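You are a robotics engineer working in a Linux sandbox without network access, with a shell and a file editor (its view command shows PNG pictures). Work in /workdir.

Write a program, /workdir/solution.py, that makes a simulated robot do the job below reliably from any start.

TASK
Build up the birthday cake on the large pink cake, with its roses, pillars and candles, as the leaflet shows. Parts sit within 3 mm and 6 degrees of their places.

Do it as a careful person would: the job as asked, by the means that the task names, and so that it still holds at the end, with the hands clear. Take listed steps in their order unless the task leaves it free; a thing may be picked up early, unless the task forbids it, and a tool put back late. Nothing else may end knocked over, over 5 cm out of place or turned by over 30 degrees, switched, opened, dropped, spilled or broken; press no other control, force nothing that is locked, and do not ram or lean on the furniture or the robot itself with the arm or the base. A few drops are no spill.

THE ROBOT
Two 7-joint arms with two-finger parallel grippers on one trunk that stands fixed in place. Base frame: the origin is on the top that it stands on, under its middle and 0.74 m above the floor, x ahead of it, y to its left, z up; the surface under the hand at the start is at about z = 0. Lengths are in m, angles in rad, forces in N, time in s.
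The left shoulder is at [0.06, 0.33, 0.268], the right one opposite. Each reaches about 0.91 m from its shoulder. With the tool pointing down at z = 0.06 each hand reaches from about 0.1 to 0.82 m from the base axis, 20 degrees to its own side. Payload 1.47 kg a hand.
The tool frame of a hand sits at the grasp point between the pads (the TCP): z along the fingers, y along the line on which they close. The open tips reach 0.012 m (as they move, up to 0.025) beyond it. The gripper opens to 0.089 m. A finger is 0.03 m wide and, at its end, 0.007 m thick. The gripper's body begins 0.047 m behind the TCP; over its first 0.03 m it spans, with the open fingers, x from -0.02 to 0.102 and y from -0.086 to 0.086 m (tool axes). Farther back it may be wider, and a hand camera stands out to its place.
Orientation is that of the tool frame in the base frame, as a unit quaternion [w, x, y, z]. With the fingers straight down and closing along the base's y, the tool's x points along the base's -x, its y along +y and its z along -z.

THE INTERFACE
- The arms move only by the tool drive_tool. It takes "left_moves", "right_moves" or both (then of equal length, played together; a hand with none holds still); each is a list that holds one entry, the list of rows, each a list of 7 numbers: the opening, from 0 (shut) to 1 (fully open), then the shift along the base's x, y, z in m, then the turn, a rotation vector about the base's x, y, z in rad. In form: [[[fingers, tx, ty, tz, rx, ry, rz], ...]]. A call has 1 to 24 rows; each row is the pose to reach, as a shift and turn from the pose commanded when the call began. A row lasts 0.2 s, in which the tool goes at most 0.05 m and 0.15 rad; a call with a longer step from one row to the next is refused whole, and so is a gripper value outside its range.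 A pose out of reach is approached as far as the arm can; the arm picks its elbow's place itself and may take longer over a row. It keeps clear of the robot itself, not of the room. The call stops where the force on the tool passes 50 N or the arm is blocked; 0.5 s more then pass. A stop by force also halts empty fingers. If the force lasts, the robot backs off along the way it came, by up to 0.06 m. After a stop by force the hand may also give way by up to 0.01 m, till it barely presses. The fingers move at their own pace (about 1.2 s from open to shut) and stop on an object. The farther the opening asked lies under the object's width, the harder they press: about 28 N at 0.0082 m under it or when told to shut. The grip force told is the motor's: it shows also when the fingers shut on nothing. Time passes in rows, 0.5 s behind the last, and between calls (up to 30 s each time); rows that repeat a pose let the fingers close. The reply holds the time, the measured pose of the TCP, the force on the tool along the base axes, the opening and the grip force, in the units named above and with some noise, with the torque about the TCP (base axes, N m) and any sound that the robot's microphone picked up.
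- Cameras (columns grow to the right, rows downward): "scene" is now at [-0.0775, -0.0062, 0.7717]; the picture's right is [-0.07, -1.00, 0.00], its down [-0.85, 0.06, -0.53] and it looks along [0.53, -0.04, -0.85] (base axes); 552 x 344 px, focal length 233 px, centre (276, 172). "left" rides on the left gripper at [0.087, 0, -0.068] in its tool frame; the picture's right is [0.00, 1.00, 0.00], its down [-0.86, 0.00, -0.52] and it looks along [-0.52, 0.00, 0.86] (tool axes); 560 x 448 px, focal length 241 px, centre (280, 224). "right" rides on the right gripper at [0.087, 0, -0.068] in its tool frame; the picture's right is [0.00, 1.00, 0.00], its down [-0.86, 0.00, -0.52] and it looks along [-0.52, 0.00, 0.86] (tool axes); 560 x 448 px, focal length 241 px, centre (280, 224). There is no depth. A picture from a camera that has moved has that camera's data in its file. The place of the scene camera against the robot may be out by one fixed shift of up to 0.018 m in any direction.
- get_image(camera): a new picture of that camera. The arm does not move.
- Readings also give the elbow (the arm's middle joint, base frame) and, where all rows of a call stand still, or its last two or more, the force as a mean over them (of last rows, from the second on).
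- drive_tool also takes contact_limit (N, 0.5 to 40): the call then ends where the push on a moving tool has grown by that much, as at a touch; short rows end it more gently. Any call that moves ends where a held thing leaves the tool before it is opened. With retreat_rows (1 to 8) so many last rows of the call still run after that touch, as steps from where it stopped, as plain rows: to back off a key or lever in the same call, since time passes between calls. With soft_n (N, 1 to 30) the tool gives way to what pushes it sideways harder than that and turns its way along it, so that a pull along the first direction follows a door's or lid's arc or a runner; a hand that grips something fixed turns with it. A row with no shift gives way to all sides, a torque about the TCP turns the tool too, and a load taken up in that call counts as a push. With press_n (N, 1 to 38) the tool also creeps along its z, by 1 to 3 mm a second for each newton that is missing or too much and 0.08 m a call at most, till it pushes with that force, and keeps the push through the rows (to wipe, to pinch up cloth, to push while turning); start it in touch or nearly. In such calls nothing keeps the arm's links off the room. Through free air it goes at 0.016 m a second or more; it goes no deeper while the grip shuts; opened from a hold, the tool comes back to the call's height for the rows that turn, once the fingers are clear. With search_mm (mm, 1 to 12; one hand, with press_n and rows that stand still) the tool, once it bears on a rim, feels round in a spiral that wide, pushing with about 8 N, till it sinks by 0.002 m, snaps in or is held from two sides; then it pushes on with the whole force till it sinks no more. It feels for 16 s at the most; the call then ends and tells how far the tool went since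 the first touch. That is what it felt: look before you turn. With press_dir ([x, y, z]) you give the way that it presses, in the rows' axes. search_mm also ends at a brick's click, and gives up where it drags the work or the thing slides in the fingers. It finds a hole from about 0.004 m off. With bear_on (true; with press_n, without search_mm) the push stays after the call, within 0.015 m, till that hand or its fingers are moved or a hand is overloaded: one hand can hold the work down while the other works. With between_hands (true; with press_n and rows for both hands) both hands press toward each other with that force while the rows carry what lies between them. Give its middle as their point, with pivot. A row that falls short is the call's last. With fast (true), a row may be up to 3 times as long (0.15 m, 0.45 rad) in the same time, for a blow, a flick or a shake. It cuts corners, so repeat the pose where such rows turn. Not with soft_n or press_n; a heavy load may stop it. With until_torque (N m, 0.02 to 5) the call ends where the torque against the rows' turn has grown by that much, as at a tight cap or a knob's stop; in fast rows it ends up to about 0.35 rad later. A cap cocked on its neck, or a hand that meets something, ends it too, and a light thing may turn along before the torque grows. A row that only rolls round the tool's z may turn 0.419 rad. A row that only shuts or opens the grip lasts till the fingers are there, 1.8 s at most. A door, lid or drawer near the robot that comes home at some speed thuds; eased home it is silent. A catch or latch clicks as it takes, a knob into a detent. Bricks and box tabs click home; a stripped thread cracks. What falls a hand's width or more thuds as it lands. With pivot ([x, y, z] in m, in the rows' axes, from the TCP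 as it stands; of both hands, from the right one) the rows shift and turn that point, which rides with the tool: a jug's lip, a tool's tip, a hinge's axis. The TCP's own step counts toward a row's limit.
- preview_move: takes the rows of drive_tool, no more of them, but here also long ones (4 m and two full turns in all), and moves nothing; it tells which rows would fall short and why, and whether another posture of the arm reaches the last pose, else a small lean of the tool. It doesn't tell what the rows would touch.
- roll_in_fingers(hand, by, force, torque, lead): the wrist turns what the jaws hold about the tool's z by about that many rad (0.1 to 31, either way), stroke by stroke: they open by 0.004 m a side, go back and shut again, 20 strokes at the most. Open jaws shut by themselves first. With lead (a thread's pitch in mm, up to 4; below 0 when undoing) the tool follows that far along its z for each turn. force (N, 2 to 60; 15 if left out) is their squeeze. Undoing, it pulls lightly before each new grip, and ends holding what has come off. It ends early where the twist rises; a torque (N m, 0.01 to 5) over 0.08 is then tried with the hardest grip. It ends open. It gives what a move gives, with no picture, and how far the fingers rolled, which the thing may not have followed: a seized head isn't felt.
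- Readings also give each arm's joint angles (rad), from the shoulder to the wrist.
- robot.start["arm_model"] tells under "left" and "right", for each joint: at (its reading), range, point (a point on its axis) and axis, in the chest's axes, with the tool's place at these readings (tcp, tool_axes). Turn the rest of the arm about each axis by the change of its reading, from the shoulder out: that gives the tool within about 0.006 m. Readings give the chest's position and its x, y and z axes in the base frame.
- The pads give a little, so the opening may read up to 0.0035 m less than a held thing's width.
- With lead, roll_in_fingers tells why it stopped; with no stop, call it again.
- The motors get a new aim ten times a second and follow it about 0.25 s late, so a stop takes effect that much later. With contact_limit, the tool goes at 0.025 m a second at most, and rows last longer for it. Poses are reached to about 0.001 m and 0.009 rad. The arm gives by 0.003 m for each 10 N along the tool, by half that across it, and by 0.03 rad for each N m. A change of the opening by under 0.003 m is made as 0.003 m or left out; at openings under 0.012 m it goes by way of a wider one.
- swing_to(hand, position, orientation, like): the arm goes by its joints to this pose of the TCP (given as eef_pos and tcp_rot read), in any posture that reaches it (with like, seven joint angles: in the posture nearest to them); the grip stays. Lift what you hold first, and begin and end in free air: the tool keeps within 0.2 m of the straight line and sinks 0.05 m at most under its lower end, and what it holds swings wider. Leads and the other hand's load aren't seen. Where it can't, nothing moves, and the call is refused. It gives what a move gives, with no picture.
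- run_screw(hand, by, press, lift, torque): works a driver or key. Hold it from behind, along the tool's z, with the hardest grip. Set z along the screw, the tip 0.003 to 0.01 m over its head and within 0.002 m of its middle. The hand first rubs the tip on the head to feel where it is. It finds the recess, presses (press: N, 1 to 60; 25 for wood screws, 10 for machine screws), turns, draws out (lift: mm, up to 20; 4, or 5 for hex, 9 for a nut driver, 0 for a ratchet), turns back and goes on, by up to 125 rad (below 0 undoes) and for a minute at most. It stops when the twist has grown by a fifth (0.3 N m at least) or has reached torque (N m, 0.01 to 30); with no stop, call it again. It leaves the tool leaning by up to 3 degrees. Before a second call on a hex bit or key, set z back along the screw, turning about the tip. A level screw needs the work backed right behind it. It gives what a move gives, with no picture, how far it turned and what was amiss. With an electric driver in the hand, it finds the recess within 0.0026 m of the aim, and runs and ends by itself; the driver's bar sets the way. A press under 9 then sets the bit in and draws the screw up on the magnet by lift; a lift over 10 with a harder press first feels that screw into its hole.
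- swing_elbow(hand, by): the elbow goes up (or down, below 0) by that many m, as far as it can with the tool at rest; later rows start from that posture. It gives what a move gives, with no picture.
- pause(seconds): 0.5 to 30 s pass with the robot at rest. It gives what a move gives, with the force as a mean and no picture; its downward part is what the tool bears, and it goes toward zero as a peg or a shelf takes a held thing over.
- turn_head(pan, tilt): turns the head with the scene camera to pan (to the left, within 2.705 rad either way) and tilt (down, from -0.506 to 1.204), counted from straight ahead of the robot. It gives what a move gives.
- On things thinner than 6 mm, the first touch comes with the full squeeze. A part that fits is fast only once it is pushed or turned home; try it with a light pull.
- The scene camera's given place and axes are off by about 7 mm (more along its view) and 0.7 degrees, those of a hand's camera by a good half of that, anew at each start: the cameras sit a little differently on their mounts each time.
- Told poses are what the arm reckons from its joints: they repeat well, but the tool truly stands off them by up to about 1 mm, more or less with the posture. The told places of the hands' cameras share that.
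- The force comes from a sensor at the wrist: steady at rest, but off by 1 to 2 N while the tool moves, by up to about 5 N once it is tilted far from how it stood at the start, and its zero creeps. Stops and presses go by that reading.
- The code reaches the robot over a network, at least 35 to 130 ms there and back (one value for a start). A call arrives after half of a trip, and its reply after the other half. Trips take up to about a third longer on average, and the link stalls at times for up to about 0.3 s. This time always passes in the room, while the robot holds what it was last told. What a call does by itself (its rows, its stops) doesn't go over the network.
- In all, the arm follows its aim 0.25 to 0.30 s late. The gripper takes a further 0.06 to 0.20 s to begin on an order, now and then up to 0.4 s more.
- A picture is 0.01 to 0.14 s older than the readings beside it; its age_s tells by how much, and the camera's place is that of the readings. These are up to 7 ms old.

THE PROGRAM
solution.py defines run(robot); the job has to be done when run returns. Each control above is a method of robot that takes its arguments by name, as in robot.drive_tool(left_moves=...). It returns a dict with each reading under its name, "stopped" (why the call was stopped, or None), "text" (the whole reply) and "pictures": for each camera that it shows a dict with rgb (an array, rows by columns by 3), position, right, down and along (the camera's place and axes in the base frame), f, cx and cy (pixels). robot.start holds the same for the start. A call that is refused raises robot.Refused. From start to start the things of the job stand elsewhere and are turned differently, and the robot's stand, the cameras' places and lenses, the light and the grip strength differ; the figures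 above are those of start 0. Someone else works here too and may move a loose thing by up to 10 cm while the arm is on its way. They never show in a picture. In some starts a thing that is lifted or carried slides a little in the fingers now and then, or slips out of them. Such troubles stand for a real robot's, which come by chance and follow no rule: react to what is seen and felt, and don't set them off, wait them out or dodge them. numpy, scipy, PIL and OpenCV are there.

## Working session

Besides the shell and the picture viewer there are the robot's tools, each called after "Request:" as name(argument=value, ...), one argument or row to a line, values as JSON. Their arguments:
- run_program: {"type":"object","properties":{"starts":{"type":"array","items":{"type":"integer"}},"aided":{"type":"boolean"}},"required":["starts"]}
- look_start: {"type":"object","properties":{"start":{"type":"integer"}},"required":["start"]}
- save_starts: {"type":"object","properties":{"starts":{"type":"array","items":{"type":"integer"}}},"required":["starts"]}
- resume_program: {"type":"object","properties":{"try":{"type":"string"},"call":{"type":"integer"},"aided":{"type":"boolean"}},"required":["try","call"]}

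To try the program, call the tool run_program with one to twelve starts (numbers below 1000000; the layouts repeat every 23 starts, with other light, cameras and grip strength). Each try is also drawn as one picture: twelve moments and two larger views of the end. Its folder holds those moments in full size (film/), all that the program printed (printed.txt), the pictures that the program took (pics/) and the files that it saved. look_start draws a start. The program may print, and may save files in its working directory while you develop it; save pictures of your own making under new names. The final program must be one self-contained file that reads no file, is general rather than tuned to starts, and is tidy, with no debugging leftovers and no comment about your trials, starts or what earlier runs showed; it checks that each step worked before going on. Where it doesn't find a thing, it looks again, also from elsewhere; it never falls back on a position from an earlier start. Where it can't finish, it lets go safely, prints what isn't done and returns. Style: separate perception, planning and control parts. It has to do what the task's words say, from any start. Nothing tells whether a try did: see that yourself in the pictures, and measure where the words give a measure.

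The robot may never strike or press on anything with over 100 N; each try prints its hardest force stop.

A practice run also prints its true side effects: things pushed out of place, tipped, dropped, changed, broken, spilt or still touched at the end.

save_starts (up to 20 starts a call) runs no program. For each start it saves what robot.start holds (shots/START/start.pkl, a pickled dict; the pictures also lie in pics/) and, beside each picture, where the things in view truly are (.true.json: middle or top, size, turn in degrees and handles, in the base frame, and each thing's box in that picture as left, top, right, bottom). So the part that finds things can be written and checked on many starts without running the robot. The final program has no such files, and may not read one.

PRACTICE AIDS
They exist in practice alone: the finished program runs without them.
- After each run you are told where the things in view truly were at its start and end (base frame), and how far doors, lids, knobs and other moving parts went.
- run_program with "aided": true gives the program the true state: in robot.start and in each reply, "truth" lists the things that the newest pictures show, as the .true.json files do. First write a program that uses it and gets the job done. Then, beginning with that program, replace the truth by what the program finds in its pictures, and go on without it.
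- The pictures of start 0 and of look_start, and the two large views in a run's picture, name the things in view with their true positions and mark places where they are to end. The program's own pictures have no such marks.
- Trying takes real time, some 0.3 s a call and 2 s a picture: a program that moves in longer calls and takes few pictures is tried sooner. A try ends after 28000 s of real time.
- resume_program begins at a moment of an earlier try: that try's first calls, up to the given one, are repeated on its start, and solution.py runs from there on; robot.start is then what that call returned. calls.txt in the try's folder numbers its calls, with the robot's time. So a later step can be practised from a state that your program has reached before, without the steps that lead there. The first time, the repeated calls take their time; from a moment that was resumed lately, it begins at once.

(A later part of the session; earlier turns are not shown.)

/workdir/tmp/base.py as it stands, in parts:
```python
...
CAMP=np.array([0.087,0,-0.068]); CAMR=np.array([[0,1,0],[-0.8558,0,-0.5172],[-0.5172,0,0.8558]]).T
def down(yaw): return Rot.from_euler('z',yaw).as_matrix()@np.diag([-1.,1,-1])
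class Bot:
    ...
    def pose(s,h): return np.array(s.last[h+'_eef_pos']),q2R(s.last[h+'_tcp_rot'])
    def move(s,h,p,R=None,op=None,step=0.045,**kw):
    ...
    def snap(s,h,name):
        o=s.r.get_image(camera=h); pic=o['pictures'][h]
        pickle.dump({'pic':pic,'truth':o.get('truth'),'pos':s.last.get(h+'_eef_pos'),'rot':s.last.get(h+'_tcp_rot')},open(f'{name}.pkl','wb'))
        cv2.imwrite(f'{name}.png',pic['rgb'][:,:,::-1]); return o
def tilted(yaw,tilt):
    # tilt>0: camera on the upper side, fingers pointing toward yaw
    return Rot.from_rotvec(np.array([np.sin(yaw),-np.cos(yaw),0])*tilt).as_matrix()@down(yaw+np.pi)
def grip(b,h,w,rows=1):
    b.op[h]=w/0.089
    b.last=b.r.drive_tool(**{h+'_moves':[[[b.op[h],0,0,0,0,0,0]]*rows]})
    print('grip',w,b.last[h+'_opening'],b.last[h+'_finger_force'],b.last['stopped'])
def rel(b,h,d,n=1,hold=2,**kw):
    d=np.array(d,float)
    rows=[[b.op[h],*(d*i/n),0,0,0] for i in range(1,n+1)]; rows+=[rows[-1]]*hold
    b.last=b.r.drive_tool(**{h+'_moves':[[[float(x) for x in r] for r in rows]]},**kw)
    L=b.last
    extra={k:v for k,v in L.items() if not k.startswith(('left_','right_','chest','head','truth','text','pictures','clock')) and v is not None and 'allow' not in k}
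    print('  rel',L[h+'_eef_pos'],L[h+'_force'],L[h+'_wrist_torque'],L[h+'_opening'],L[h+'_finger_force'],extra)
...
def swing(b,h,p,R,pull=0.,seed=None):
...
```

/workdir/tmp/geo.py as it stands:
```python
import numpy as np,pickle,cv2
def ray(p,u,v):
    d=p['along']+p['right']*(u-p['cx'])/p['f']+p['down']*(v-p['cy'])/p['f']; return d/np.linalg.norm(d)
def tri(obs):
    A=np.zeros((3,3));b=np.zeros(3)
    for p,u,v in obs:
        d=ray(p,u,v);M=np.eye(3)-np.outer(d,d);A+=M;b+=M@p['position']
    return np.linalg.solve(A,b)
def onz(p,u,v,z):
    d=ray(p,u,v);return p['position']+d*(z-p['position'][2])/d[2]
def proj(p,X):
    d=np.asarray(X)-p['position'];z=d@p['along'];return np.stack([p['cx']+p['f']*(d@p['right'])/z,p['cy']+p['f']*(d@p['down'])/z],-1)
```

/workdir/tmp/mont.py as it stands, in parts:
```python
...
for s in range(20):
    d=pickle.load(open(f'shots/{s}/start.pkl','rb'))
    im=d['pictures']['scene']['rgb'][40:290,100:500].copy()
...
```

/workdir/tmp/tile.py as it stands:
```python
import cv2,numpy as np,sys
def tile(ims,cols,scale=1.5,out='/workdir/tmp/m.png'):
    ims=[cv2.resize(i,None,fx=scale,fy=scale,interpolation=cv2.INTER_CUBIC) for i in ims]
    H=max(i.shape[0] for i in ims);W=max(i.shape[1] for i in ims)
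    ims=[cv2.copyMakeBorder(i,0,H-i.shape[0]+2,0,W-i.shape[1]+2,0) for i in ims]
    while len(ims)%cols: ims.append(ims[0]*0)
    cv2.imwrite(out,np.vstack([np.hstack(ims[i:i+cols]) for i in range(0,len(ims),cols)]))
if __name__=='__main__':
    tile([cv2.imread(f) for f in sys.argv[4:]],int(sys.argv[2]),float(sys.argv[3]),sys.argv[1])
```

View /workdir/tmp/m.png

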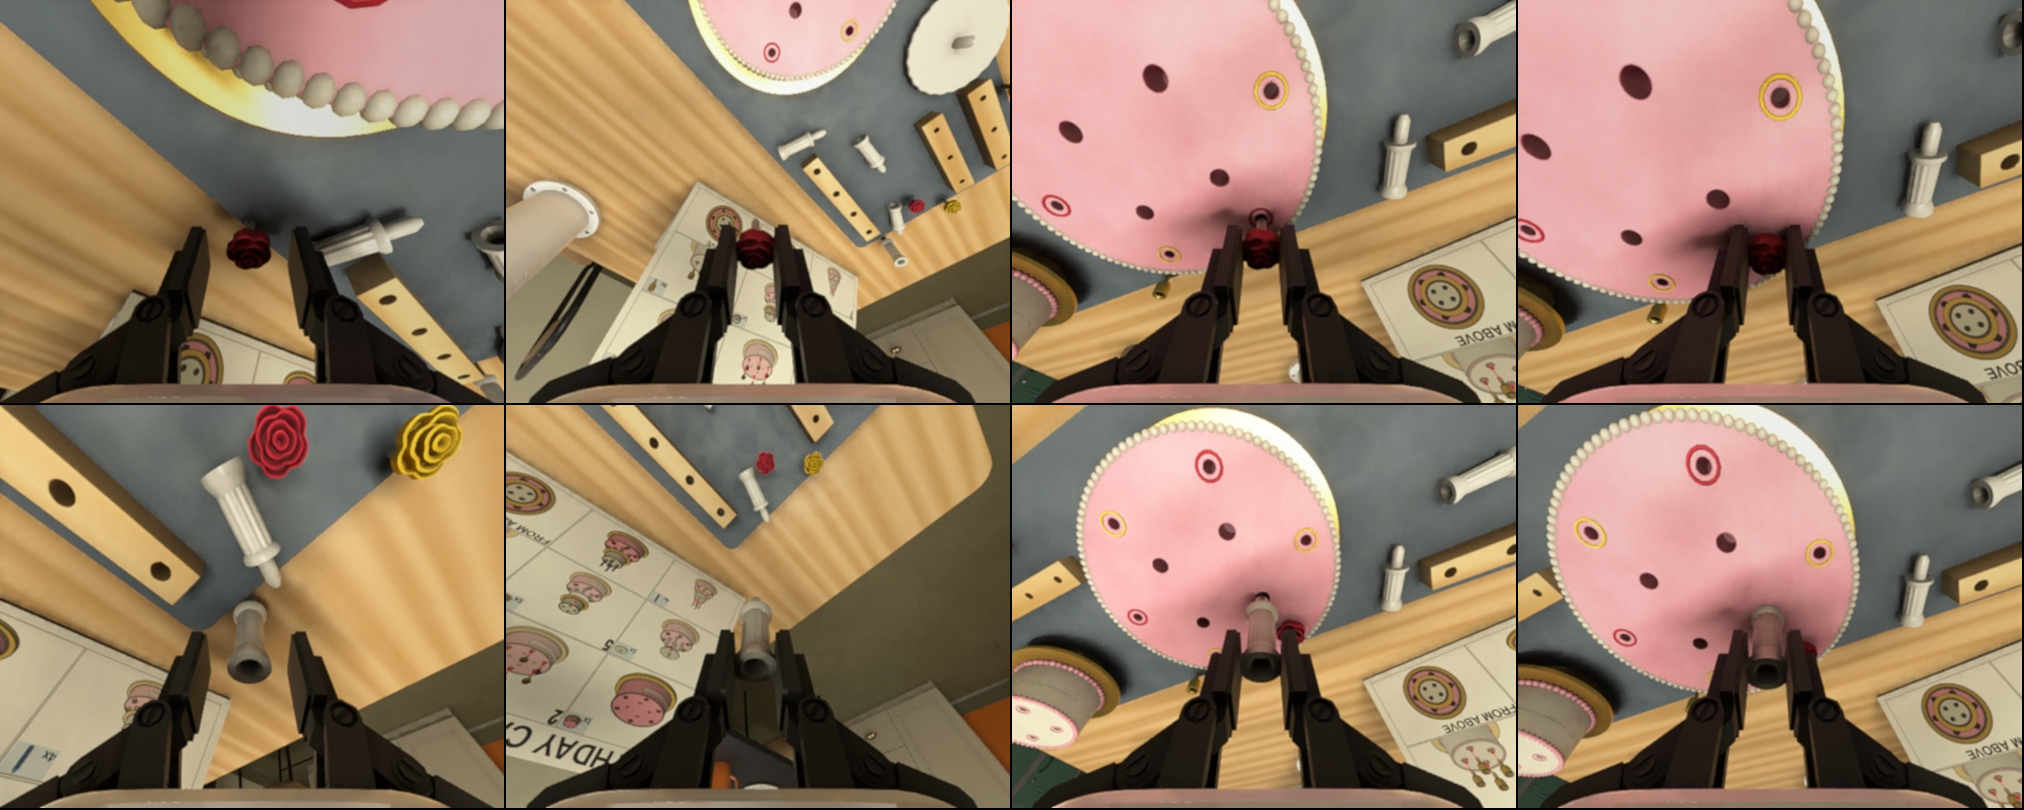

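View /workdir/tmp/m2.png

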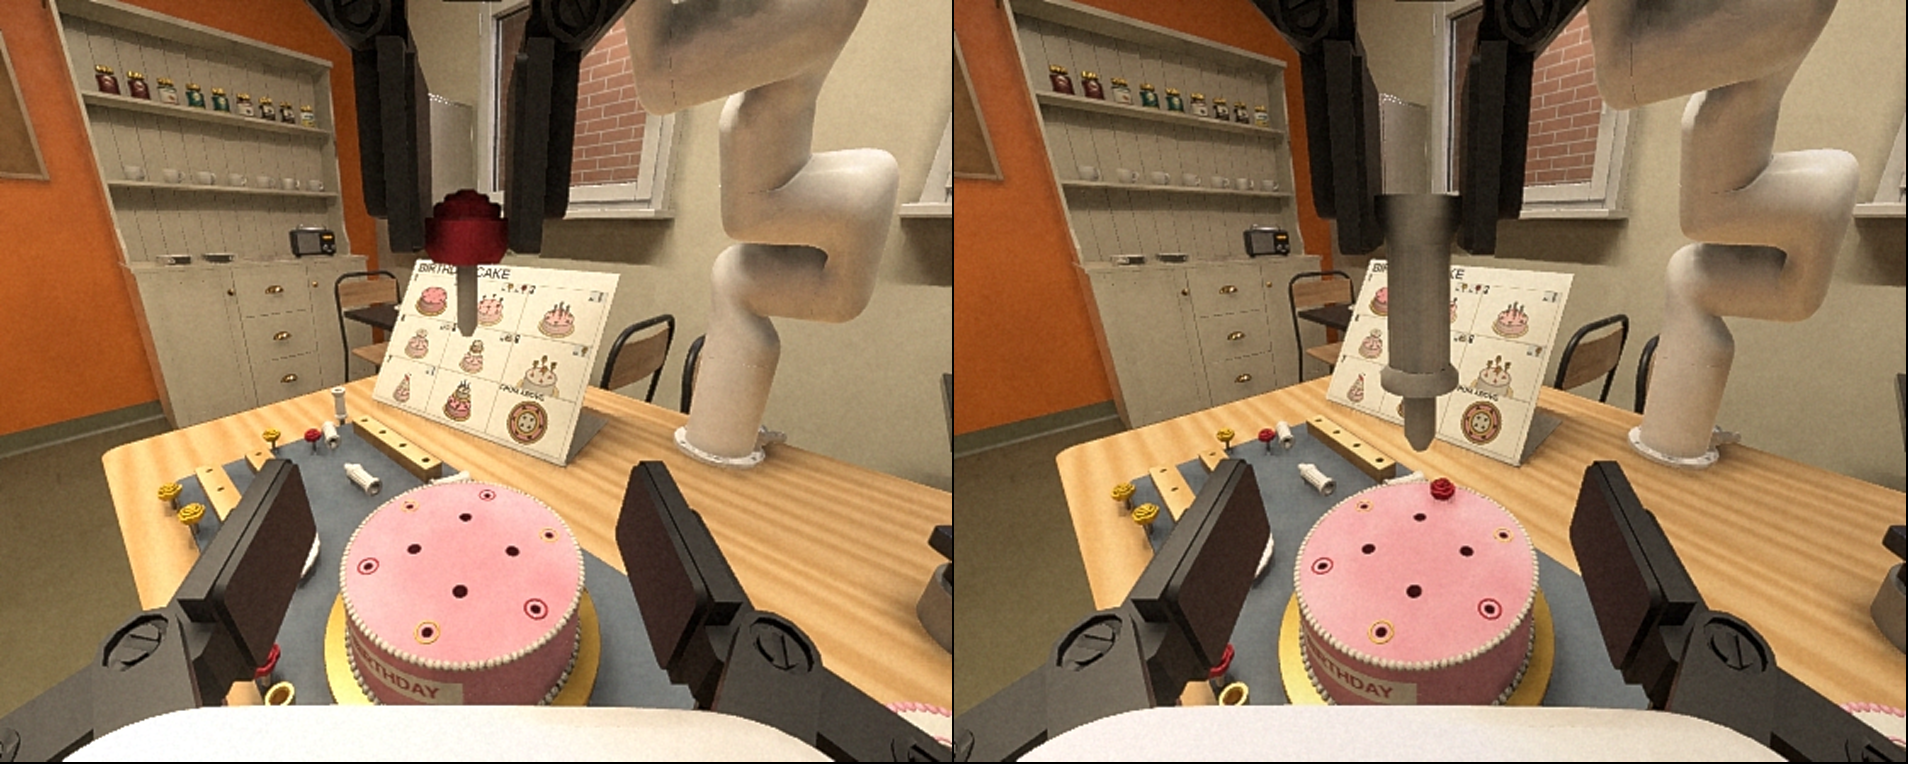

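```bash
cd /workdir; cat >> tmp/geo.py <<'E'
import json
def truth(s):
    th={}
    for c in ['scene','left','right']:
        for t in json.load(open(f'/workdir/shots/{s}/pics/000_{c}.true.json'))['things']:
            th[(t['name'],tuple(t['centre']))]=t
    return list(th.values())
def ortho(p,o,yaw,us,vs,z):
    U,V=np.meshgrid(us,vs); c,s=np.cos(yaw),np.sin(yaw)
    X=np.stack([o[0]+c*U-s*V,o[1]+s*U+c*V,0*U+z],-1)
    uv=proj(p,X).astype(np.float32)-0.5
    uv[((X-p['position'])@p['along'])<0.01]=-10
    return cv2.remap(p['rgb'],uv[...,0],uv[...,1],cv2.INTER_LINEAR)
E
python3 - <<'E'
import sys;sys.path.insert(0,'tmp')
from geo import *
from tile import tile
ims=[]
for s in range(20):
    d=pickle.load(open(f'shots/{s}/start.pkl','rb'))
    t=[t for t in truth(s) if 'small' in t['name']][0]
    im=ortho(d['pictures']['scene'],t['centre'],np.radians(t['yaw']),np.arange(-1.0,0.25,0.0026),np.arange(0.65,-0.35,-0.0026),0.01)[:,:,::-1].copy()
    cv2.putText(im,str(s),(5,20),0,0.7,(255,255,0),2);ims.append(im)
tile(ims,4,1)
E
```

```text
(no output)
```

View /workdir/tmp/m.png

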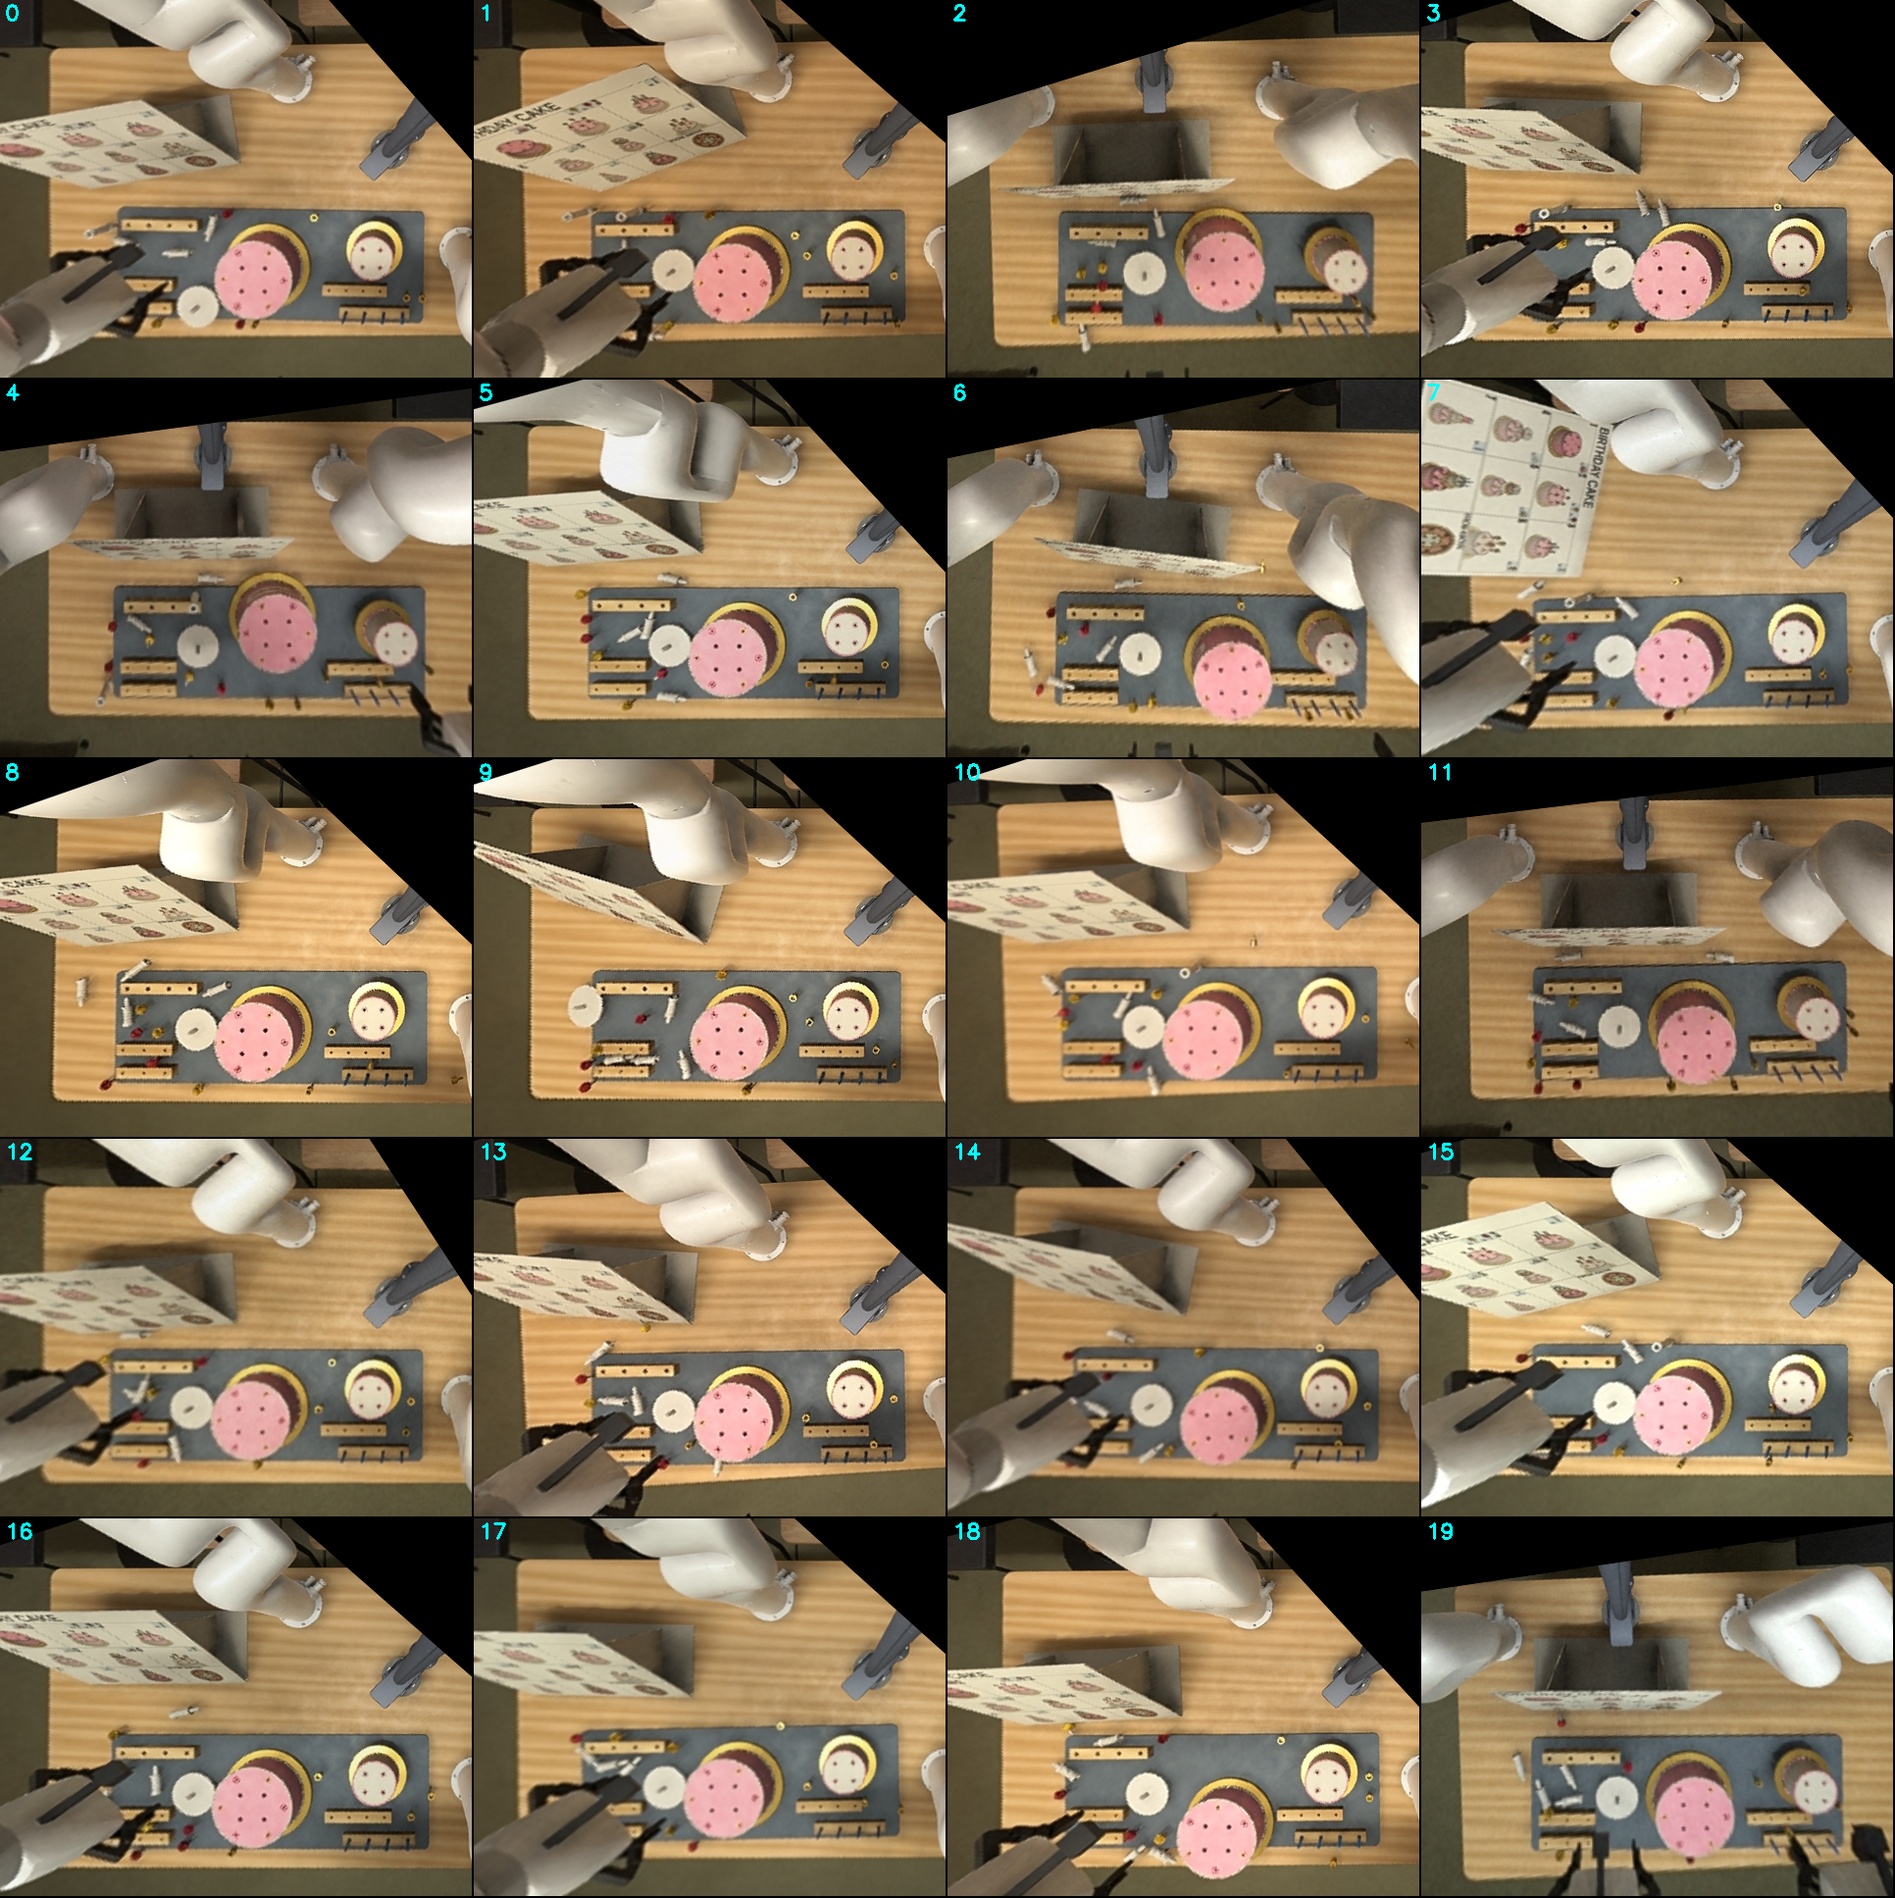

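```bash
cd /workdir; cat tmp/kin.py tmp/base.py > solution.py; cat >> solution.py <<'E'
def run(robot):
    b=Bot(robot)
    swing(b,'left',[0.45,0.25,0.22],tilted(-np.pi/2,2.0))
    cam=b.pose('left')[0]+b.pose('left')[1]@CAMP
    swing(b,'right',[0.45,-0.03,0.24],down(np.pi))
    b.snap('left','g_side')
    grip(b,'right',0.022)
    b.snap('left','g_side2')
    swing(b,'right',[0.45,-0.03,0.24],down(np.pi/2))
    b.snap('left','g_back')
    grip(b,'right',0.089)
    b.snap('left','g_back2')
    swing(b,'right',[0.45,-0.03,0.24],down(-np.pi/2))
    b.snap('left','g_front')
    p=[0.662,-0.074]
    swing(b,'right',[*p,0.2],down(np.pi))
    b.move('right',[*p,0.049+0.008],down(np.pi),op=0.4)
    b.snap('right','plate_pre')
    grip(b,'right',0.0)
    rel(b,'right',[0,0,0.25],6)
    b.snap('right','plate_held')
    b.move('right',cam+[0,-0.16,0.035],down(np.pi))
    b.snap('left','plate_side')
    b.move('right',cam+[0,-0.16,0.12],down(np.pi))
    b.snap('left','plate_under')
    b.move('right',[*p,0.25],down(np.pi))
    b.move('right',[*p,0.049+0.009],down(np.pi))
    grip(b,'right',0.04)
    rel(b,'right',[0,0,0.25],6)
    for name,p,top in [('holder',[0.575,0.068],0.043),('candle',[0.392,0.219],0.067)]:
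        if name=='candle':
            swing(b,'left',[0.3,0.55,0.3],down(np.pi))
        b.move('right',[*p,0.25],down(-np.pi*0.8),op=0.4)
        b.move('right',[*p,top+0.011],down(-np.pi*0.8))
        b.snap('right',name+'_pre')
        grip(b,'right',0.0)
        rel(b,'right',[0,0,0.01],1)
        rel(b,'right',[0,0,0.24],6)
        b.snap('right',name+'_held')
        swing(b,'right',[0.45,-0.1,0.33],down(np.pi/2))
        if name=='candle': swing(b,'left',[0.45,0.25,0.22],tilted(-np.pi/2,2.0))
        b.move('right',cam+[0,-0.12,0.03],down(np.pi/2))
        b.snap('left',name+'_side')
        b.move('right',[0.45,-0.1,0.33],down(np.pi/2))
        if name=='holder':
            swing(b,'right',[*p,0.25],down(-np.pi*0.8))
            b.move('right',[*p,top+0.0115],down(-np.pi*0.8))
            grip(b,'right',0.035)
            rel(b,'right',[0,0,0.2],6)
    swing(b,'left',[0.35,0.3,0.33],down(np.pi))
    b.move('right',[0.5,-0.2,0.35],down(np.pi/2))
    swing(b,'left',[0.29,0.06,0.25],down(np.pi*0.75))
    R=tilted(-np.pi*0.25+0.9,-0.0)
    R=tilted(np.radians(-75),-0.8)
    swing(b,'left',[0.235,0.07,0.2],R)
    b.move('left',[0.235,0.07,0.075],R)
    b.snap('left','stand')
E
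```

```text
(no output)
```

Request:
run_program(
  starts=[0],
)

```text
start 0: the program ran to its end; ended at 92 s after 59 calls; force stops 1, the hardest at 50 N; side effects: cake candle pin is still touched; picture: runs/008_start0/film.png
truly, at the start (base frame, m): large pink cake middle [0.456, -0.016, 0.049], turned 134.0 degrees; spiked cake pillar middle [0.681, -0.339, 0.021], turned 29.0 degrees; spiked cake pillar middle [0.679, -0.394, 0.036], turned 171.0 degrees; spiked cake pillar middle [0.6, -0.216, 0.021], turned -135.0 degrees; spiked cake pillar middle [0.489, -0.196, 0.021], turned -62.0 degrees; red sugar rose middle [0.602, 0.039, 0.029], turned -90.0 degrees; yellow sugar rose middle [0.756, -0.119, 0.029], turned -81.0 degrees; red sugar rose middle [0.691, -0.298, 0.029], turned -112.0 degrees; yellow sugar rose middle [0.753, -0.299, 0.029], turned -87.0 degrees; red sugar rose middle [0.42, -0.187, 0.029], turned -119.0 degrees; yellow sugar rose middle [0.82, -0.173, 0.019], turned 124.0 degrees; separator plate middle [0.662, -0.074, 0.03], turned 43.0 degrees; small white cake middle [0.213, 0.153, 0.066], turned 134.0 degrees; gold candle holder middle [0.575, 0.068, 0.027], turned 122.0 degrees; blue twist candle middle [0.392, 0.219, 0.039], turned 134.0 degrees; gold candle holder middle [0.264, -0.017, 0.027], turned -87.0 degrees
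truly, at the end (base frame, m): large pink cake middle [0.456, -0.016, 0.049], turned 134.0 degrees; spiked cake pillar middle [0.681, -0.339, 0.021], turned 29.0 degrees; spiked cake pillar middle [0.679, -0.394, 0.036], turned 171.0 degrees; spiked cake pillar middle [0.6, -0.216, 0.021], turned -135.0 degrees; spiked cake pillar middle [0.489, -0.196, 0.021], turned -62.0 degrees; red sugar rose middle [0.59, 0.051, 0.021], turned -134.0 degrees; yellow sugar rose middle [0.756, -0.119, 0.029], turned -81.0 degrees; red sugar rose middle [0.691, -0.298, 0.029], turned -112.0 degrees; yellow sugar rose middle [0.753, -0.299, 0.029], turned -87.0 degrees; red sugar rose middle [0.42, -0.187, 0.029], turned -119.0 degrees; yellow sugar rose middle [0.82, -0.173, 0.019], turned 124.0 degrees; separator plate middle [0.66, -0.074, 0.03], turned 43.0 degrees; small white cake middle [0.213, 0.153, 0.066], turned 134.0 degrees; gold candle holder middle [0.573, 0.067, 0.027], turned 120.0 degrees; blue twist candle middle [0.499, -0.2, 0.309], turned 9.0 degrees; gold candle holder middle [0.264, -0.017, 0.027], turned -87.0 degrees
 -0.058, 0.272, 1.452, 0.021, 1.747, 2.644]
move right [ 0.45 -0.1   0.33] err [ 0.3 -0.5 -0.5] 0.002 None [0.545, -0.093, -0.012, 1.852, 0.0, 1.379, 2.101]
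swing right [ 0.66  0.68 -0.    1.02  0.    1.45  0.03] got [0.651, 0.681, 0.014, 1.016, -0.01, 1.445, 0.038] err [ 0.   0.1 -0.1] 0.005 None 3.1
move right [0.575 0.068 0.054] err [-0.9 -0.6  2.3] 0.007 stopped in row 5 (right hand): the force on the tool passed its limit at 50 N (the readings are from after the stop); the commanded pose is now the measured one [0.641, 0.808, 0.024, 1.358, -0.021, 0.979, 0.037]
grip 0.035 0.0348 0.0 None
  rel [0.5742, 0.0669, 0.2574] [-0.2, 0.0, 0.0] [-0.01, -0.04, 0.0] 0.0348 0.0 {'stops so far': '1, the hardest at 50 N'}
swing left [-0.74 -0.53 -0.    2.32 -0.    1.34 -0.74] got [-0.759, -0.524, 0.01, 2.32, 0.009, 1.347, -0.75] err [-0.3  0.5  0.1] 0.003 None 2.9
move right [0.392 0.219 0.25 ] err [ 0.9  0.2 -0.6] 0.003 None [0.96, 0.634, 0.112, 1.096, -0.07, 1.414, 0.429]
move right [0.392 0.219 0.078] err [-1.2  0.   0.4] 0.005 None [0.948, 0.742, 0.11, 1.415, -0.091, 0.988, 0.447]
grip 0.0 0.0088 28.0 None
  rel [0.391, 0.2191, 0.0881] [0.0, -0.2, 0.1] [0.04, 0.0, 0.0] 0.0088 28.0 {'stops so far': '1, the hardest at 50 N'}
  rel [0.3914, 0.2182, 0.3284] [0.0, 0.0, 0.4] [0.0, -0.01, 0.01] 0.0088 28.0 {'stops so far': '1, the hardest at 50 N'}
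swing right [ 0.53 -0.09  0.    1.85  0.    1.38  2.1 ] got [0.565, -0.091, -0.033, 1.85, 0.0, 1.382, 2.101] err [-0.3 -0.3 -0.5] 0.003 None 2.9
REFUSED left [0.45 0.25 0.22] [-0.45  0.62 -0.    2.18  1.3   2.12 -2.77] it found no way there; nothing moved
move right [0.263 0.056 0.452] err [0.1 0.3 0.4] 0.004 None [0.77, -0.059, 0.298, 1.452, 0.019, 1.745, 2.646]
move right [ 0.45 -0.1   0.33] err [ 0.5 -0.1  0.5] 0.004 None [0.52, -0.091, 0.012, 1.848, 0.0, 1.382, 2.107]
swing left [ 0.1  -0.64  0.    2.31 -0.    1.47  0.1 ] got [0.099, -0.641, 0.005, 2.313, 0.002, 1.47, 0.103] err [-0.3 -0.8  0. ] 0.003 None 2.0
move right [ 0.5  -0.2   0.35] err [-0.1  0.2  0.4] 0.005 None [0.403, -0.066, -0.108, 1.765, -0.01, 1.443, 1.864]
swing left [ 0.87 -0.4   0.    2.37 -0.    1.17  0.08] got [0.836, -0.4, 0.028, 2.368, 0.012, 1.178, 0.072] err [-0.8 -0.4 -0.1] 0.004 None 1.8
swing left [ 1.1   0.17  0.    1.98 -0.15  1.78 -0.18] got [1.082, 0.168, 0.023, 1.981, -0.154, 1.777, -0.173] err [ 0.  -0.5  0.4] 0.004 None 1.6
move left [0.235 0.07  0.075] err [ 0.1  0.8 -0.5] 0.007 None [1.058, 0.384, 0.037, 2.087, -0.164, 1.468, -0.126]
```

```bash
cd /workdir/runs/008_start0; cut -c1-200 printed.txt;  python3 ../../tmp/tile.py /workdir/tmp/m.png 3 1.15 g_side.png g_side2.png g_back.png g_back2.png g_front.png stand.png;  python3 ../../tmp/tile.py /workdir/tmp/m2.png 3 1.15 plate_side.png plate_under.png plate_held.png holder_side.png candle_side.png holder_held.png
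```

```text
REFUSED left [0.45 0.25 0.22] [-0.45  0.62 -0.    2.18  1.3   2.12 -2.77] it found no way there; nothing moved
swing right [ 0.66  0.07 -0.    1.93  0.    1.15  0.66] got [0.663, 0.063, -0.009, 1.934, 0.0, 1.14, 0.658] err [ 0.   0.  -0.4] 0.006 None 4.5
grip 0.022 0.0216 0.1 None
swing right [ 0.66  0.07 -0.    1.93  0.    1.15  2.23] got [0.686, 0.063, -0.03, 1.932, 0.003, 1.143, 2.225] err [-0.5  0.   0.3] 0.005 None 2.7
grip 0.089 0.0888 0.1 None
swing right [ 0.66  0.07  0.    1.93  0.    1.15 -0.92] got [0.56, 0.068, 0.098, 1.925, -0.009, 1.15, -0.911] err [ 0.  -0.3  0.1] 0.003 None 4.5
swing right [ 0.4   0.69 -0.    1.14  0.    1.31  0.4 ] got [0.408, 0.691, -0.007, 1.141, 0.002, 1.309, 0.401] err [0.  0.2 0.4] 0.004 None 2.5
move right [ 0.662 -0.074  0.057] err [ 0.1 -0.2 -1.3] 0.006 None [0.401, 0.826, -0.002, 1.333, 0.007, 0.984, 0.398]
grip 0.0 0.0116 27.9 None
  rel [0.6617, -0.0742, 0.307] [0.2, 0.0, -0.5] [0.0, 0.03, 0.0] 0.0116 28.3 {}
move right [0.263 0.016 0.457] err [ 0.8 -0.1 -0.3] 0.006 None [0.712, -0.176, 0.278, 1.559, 0.045, 1.756, 0.99]
move right [0.263 0.016 0.542] err [ 0.6 -0.4  0.4] 0.007 None [0.724, 0.016, 0.319, 1.072, -0.003, 2.051, 1.045]
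move right [ 0.662 -0.074  0.25 ] err [0.6 0.  0.5] 0.006 None [0.37, 0.702, 0.058, 0.981, -0.035, 1.457, 0.414]
move right [ 0.662 -0.074  0.058] err [-1.4  0.1 -1.5] 0.006 None [0.37, 0.819, 0.049, 1.344, -0.045, 0.981, 0.431]
grip 0.04 0.0396 0.1 None
  rel [0.6613, -0.0736, 0.3064] [0.1, 0.0, -0.1] [0.01, 0.01, 0.0] 0.0396 0.1 {}
move right [0.575 0.068 0.25 ] err [-0.5 -0.4  0.8] 0.003 None [0.555, 0.686, 0.183, 1.012, -0.115, 1.452, 0.08]
move right [0.575 0.068 0.054] err [0.7 2.1 4.5] 0.011 None [0.55, 0.819, 0.161, 1.349, -0.152, 0.983, 0.113]
grip 0.0 0.0168 28.0 None
  rel [0.5752, 0.0685, 0.0635] [-0.1, -0.2, 0.1] [0.03, -0.01, 0.0] 0.0168 27.8 {}
  rel [0.5747, 0.0687, 0.3043] [0.1, 0.2, 0.0] [-0.03, 0.01, 0.0] 0.0168 28.2 {}
swing right [ 0.53 -0.09  0.    1.85  0.    1.38  2.1 ] got [0.595, -0.091, -0.056, 1.85, -0.009, 1.382, 2.11] err [ 0.2  0.  -0.2] 0.006 None 3.3
move right [0.263 0.056 0.452] err [-0.3  0.2  0.4] 0.006 None [0.798, -0.058, 0.272, 1.452, 0.021, 1.747, 2.644]
move right [ 0.45 -0.1   0.33] err [ 0.3 -0.5 -0.5] 0.002 None [0.545, -0.093, -0.012, 1.852, 0.0, 1.379, 2.101]
swing right [ 0.66  0.68 -0.    1.02  0.    1.45  0.03] got [0.651, 0.681, 0.014, 1.016, -0.01, 1.445, 0.038] err [ 0.   0.1 -0.1] 0.005 None 3.1
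move right [0.575 0.068 0.054] err [-0.9 -0.6  2.3] 0.007 stopped in row 5 (right hand): the force on the tool passed its limit at 50 N (the readings are from after the stop); the commanded pose is no
grip 0.035 0.0348 0.0 None
  rel [0.5742, 0.0669, 0.2574] [-0.2, 0.0, 0.0] [-0.01, -0.04, 0.0] 0.0348 0.0 {'stops so far': '1, the hardest at 50 N'}
swing left [-0.74 -0.53 -0.    2.32 -0.    1.34 -0.74] got [-0.759, -0.524, 0.01, 2.32, 0.009, 1.347, -0.75] err [-0.3  0.5  0.1] 0.003 None 2.9
move right [0.392 0.219 0.25 ] err [ 0.9  0.2 -0.6] 0.003 None [0.96, 0.634, 0.112, 1.096, -0.07, 1.414, 0.429]
move right [0.392 0.219 0.078] err [-1.2  0.   0.4] 0.005 None [0.948, 0.742, 0.11, 1.415, -0.091, 0.988, 0.447]
grip 0.0 0.0088 28.0 None
  rel [0.391, 0.2191, 0.0881] [0.0, -0.2, 0.1] [0.04, 0.0, 0.0] 0.0088 28.0 {'stops so far': '1, the hardest at 50 N'}
  rel [0.3914, 0.2182, 0.3284] [0.0, 0.0, 0.4] [0.0, -0.01, 0.01] 0.0088 28.0 {'stops so far': '1, the hardest at 50 N'}
swing right [ 0.53 -0.09  0.    1.85  0.    1.38  2.1 ] got [0.565, -0.091, -0.033, 1.85, 0.0, 1.382, 2.101] err [-0.3 -0.3 -0.5] 0.003 None 2.9
REFUSED left [0.45 0.25 0.22] [-0.45  0.62 -0.    2.18  1.3   2.12 -2.77] it found no way there; nothing moved
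move right [0.263 0.056 0.452] err [0.1 0.3 0.4] 0.004 None [0.77, -0.059, 0.298, 1.452, 0.019, 1.745, 2.646]
move right [ 0.45 -0.1   0.33] err [ 0.5 -0.1  0.5] 0.004 None [0.52, -0.091, 0.012, 1.848, 0.0, 1.382, 2.107]
swing left [ 0.1  -0.64  0.    2.31 -0.    1.47  0.1 ] got [0.099, -0.641, 0.005, 2.313, 0.002, 1.47, 0.103] err [-0.3 -0.8  0. ] 0.003 None 2.0
move right [ 0.5  -0.2   0.35] err [-0.1  0.2  0.4] 0.005 None [0.403, -0.066, -0.108, 1.765, -0.01, 1.443, 1.864]
swing left [ 0.87 -0.4   0.    2.37 -0.    1.17  0.08] got [0.836, -0.4, 0.028, 2.368, 0.012, 1.178, 0.072] err [-0.8 -0.4 -0.1] 0.004 None 1.8
swing left [ 1.1   0.17  0.    1.98 -0.15  1.78 -0.18] got [1.082, 0.168, 0.023, 1.981, -0.154, 1.777, -0.173] err [ 0.  -0.5  0.4] 0.004 None 1.6
move left [0.235 0.07  0.075] err [ 0.1  0.8 -0.5] 0.007 None [1.058, 0.384, 0.037, 2.087, -0.164, 1.468, -0.126]
```

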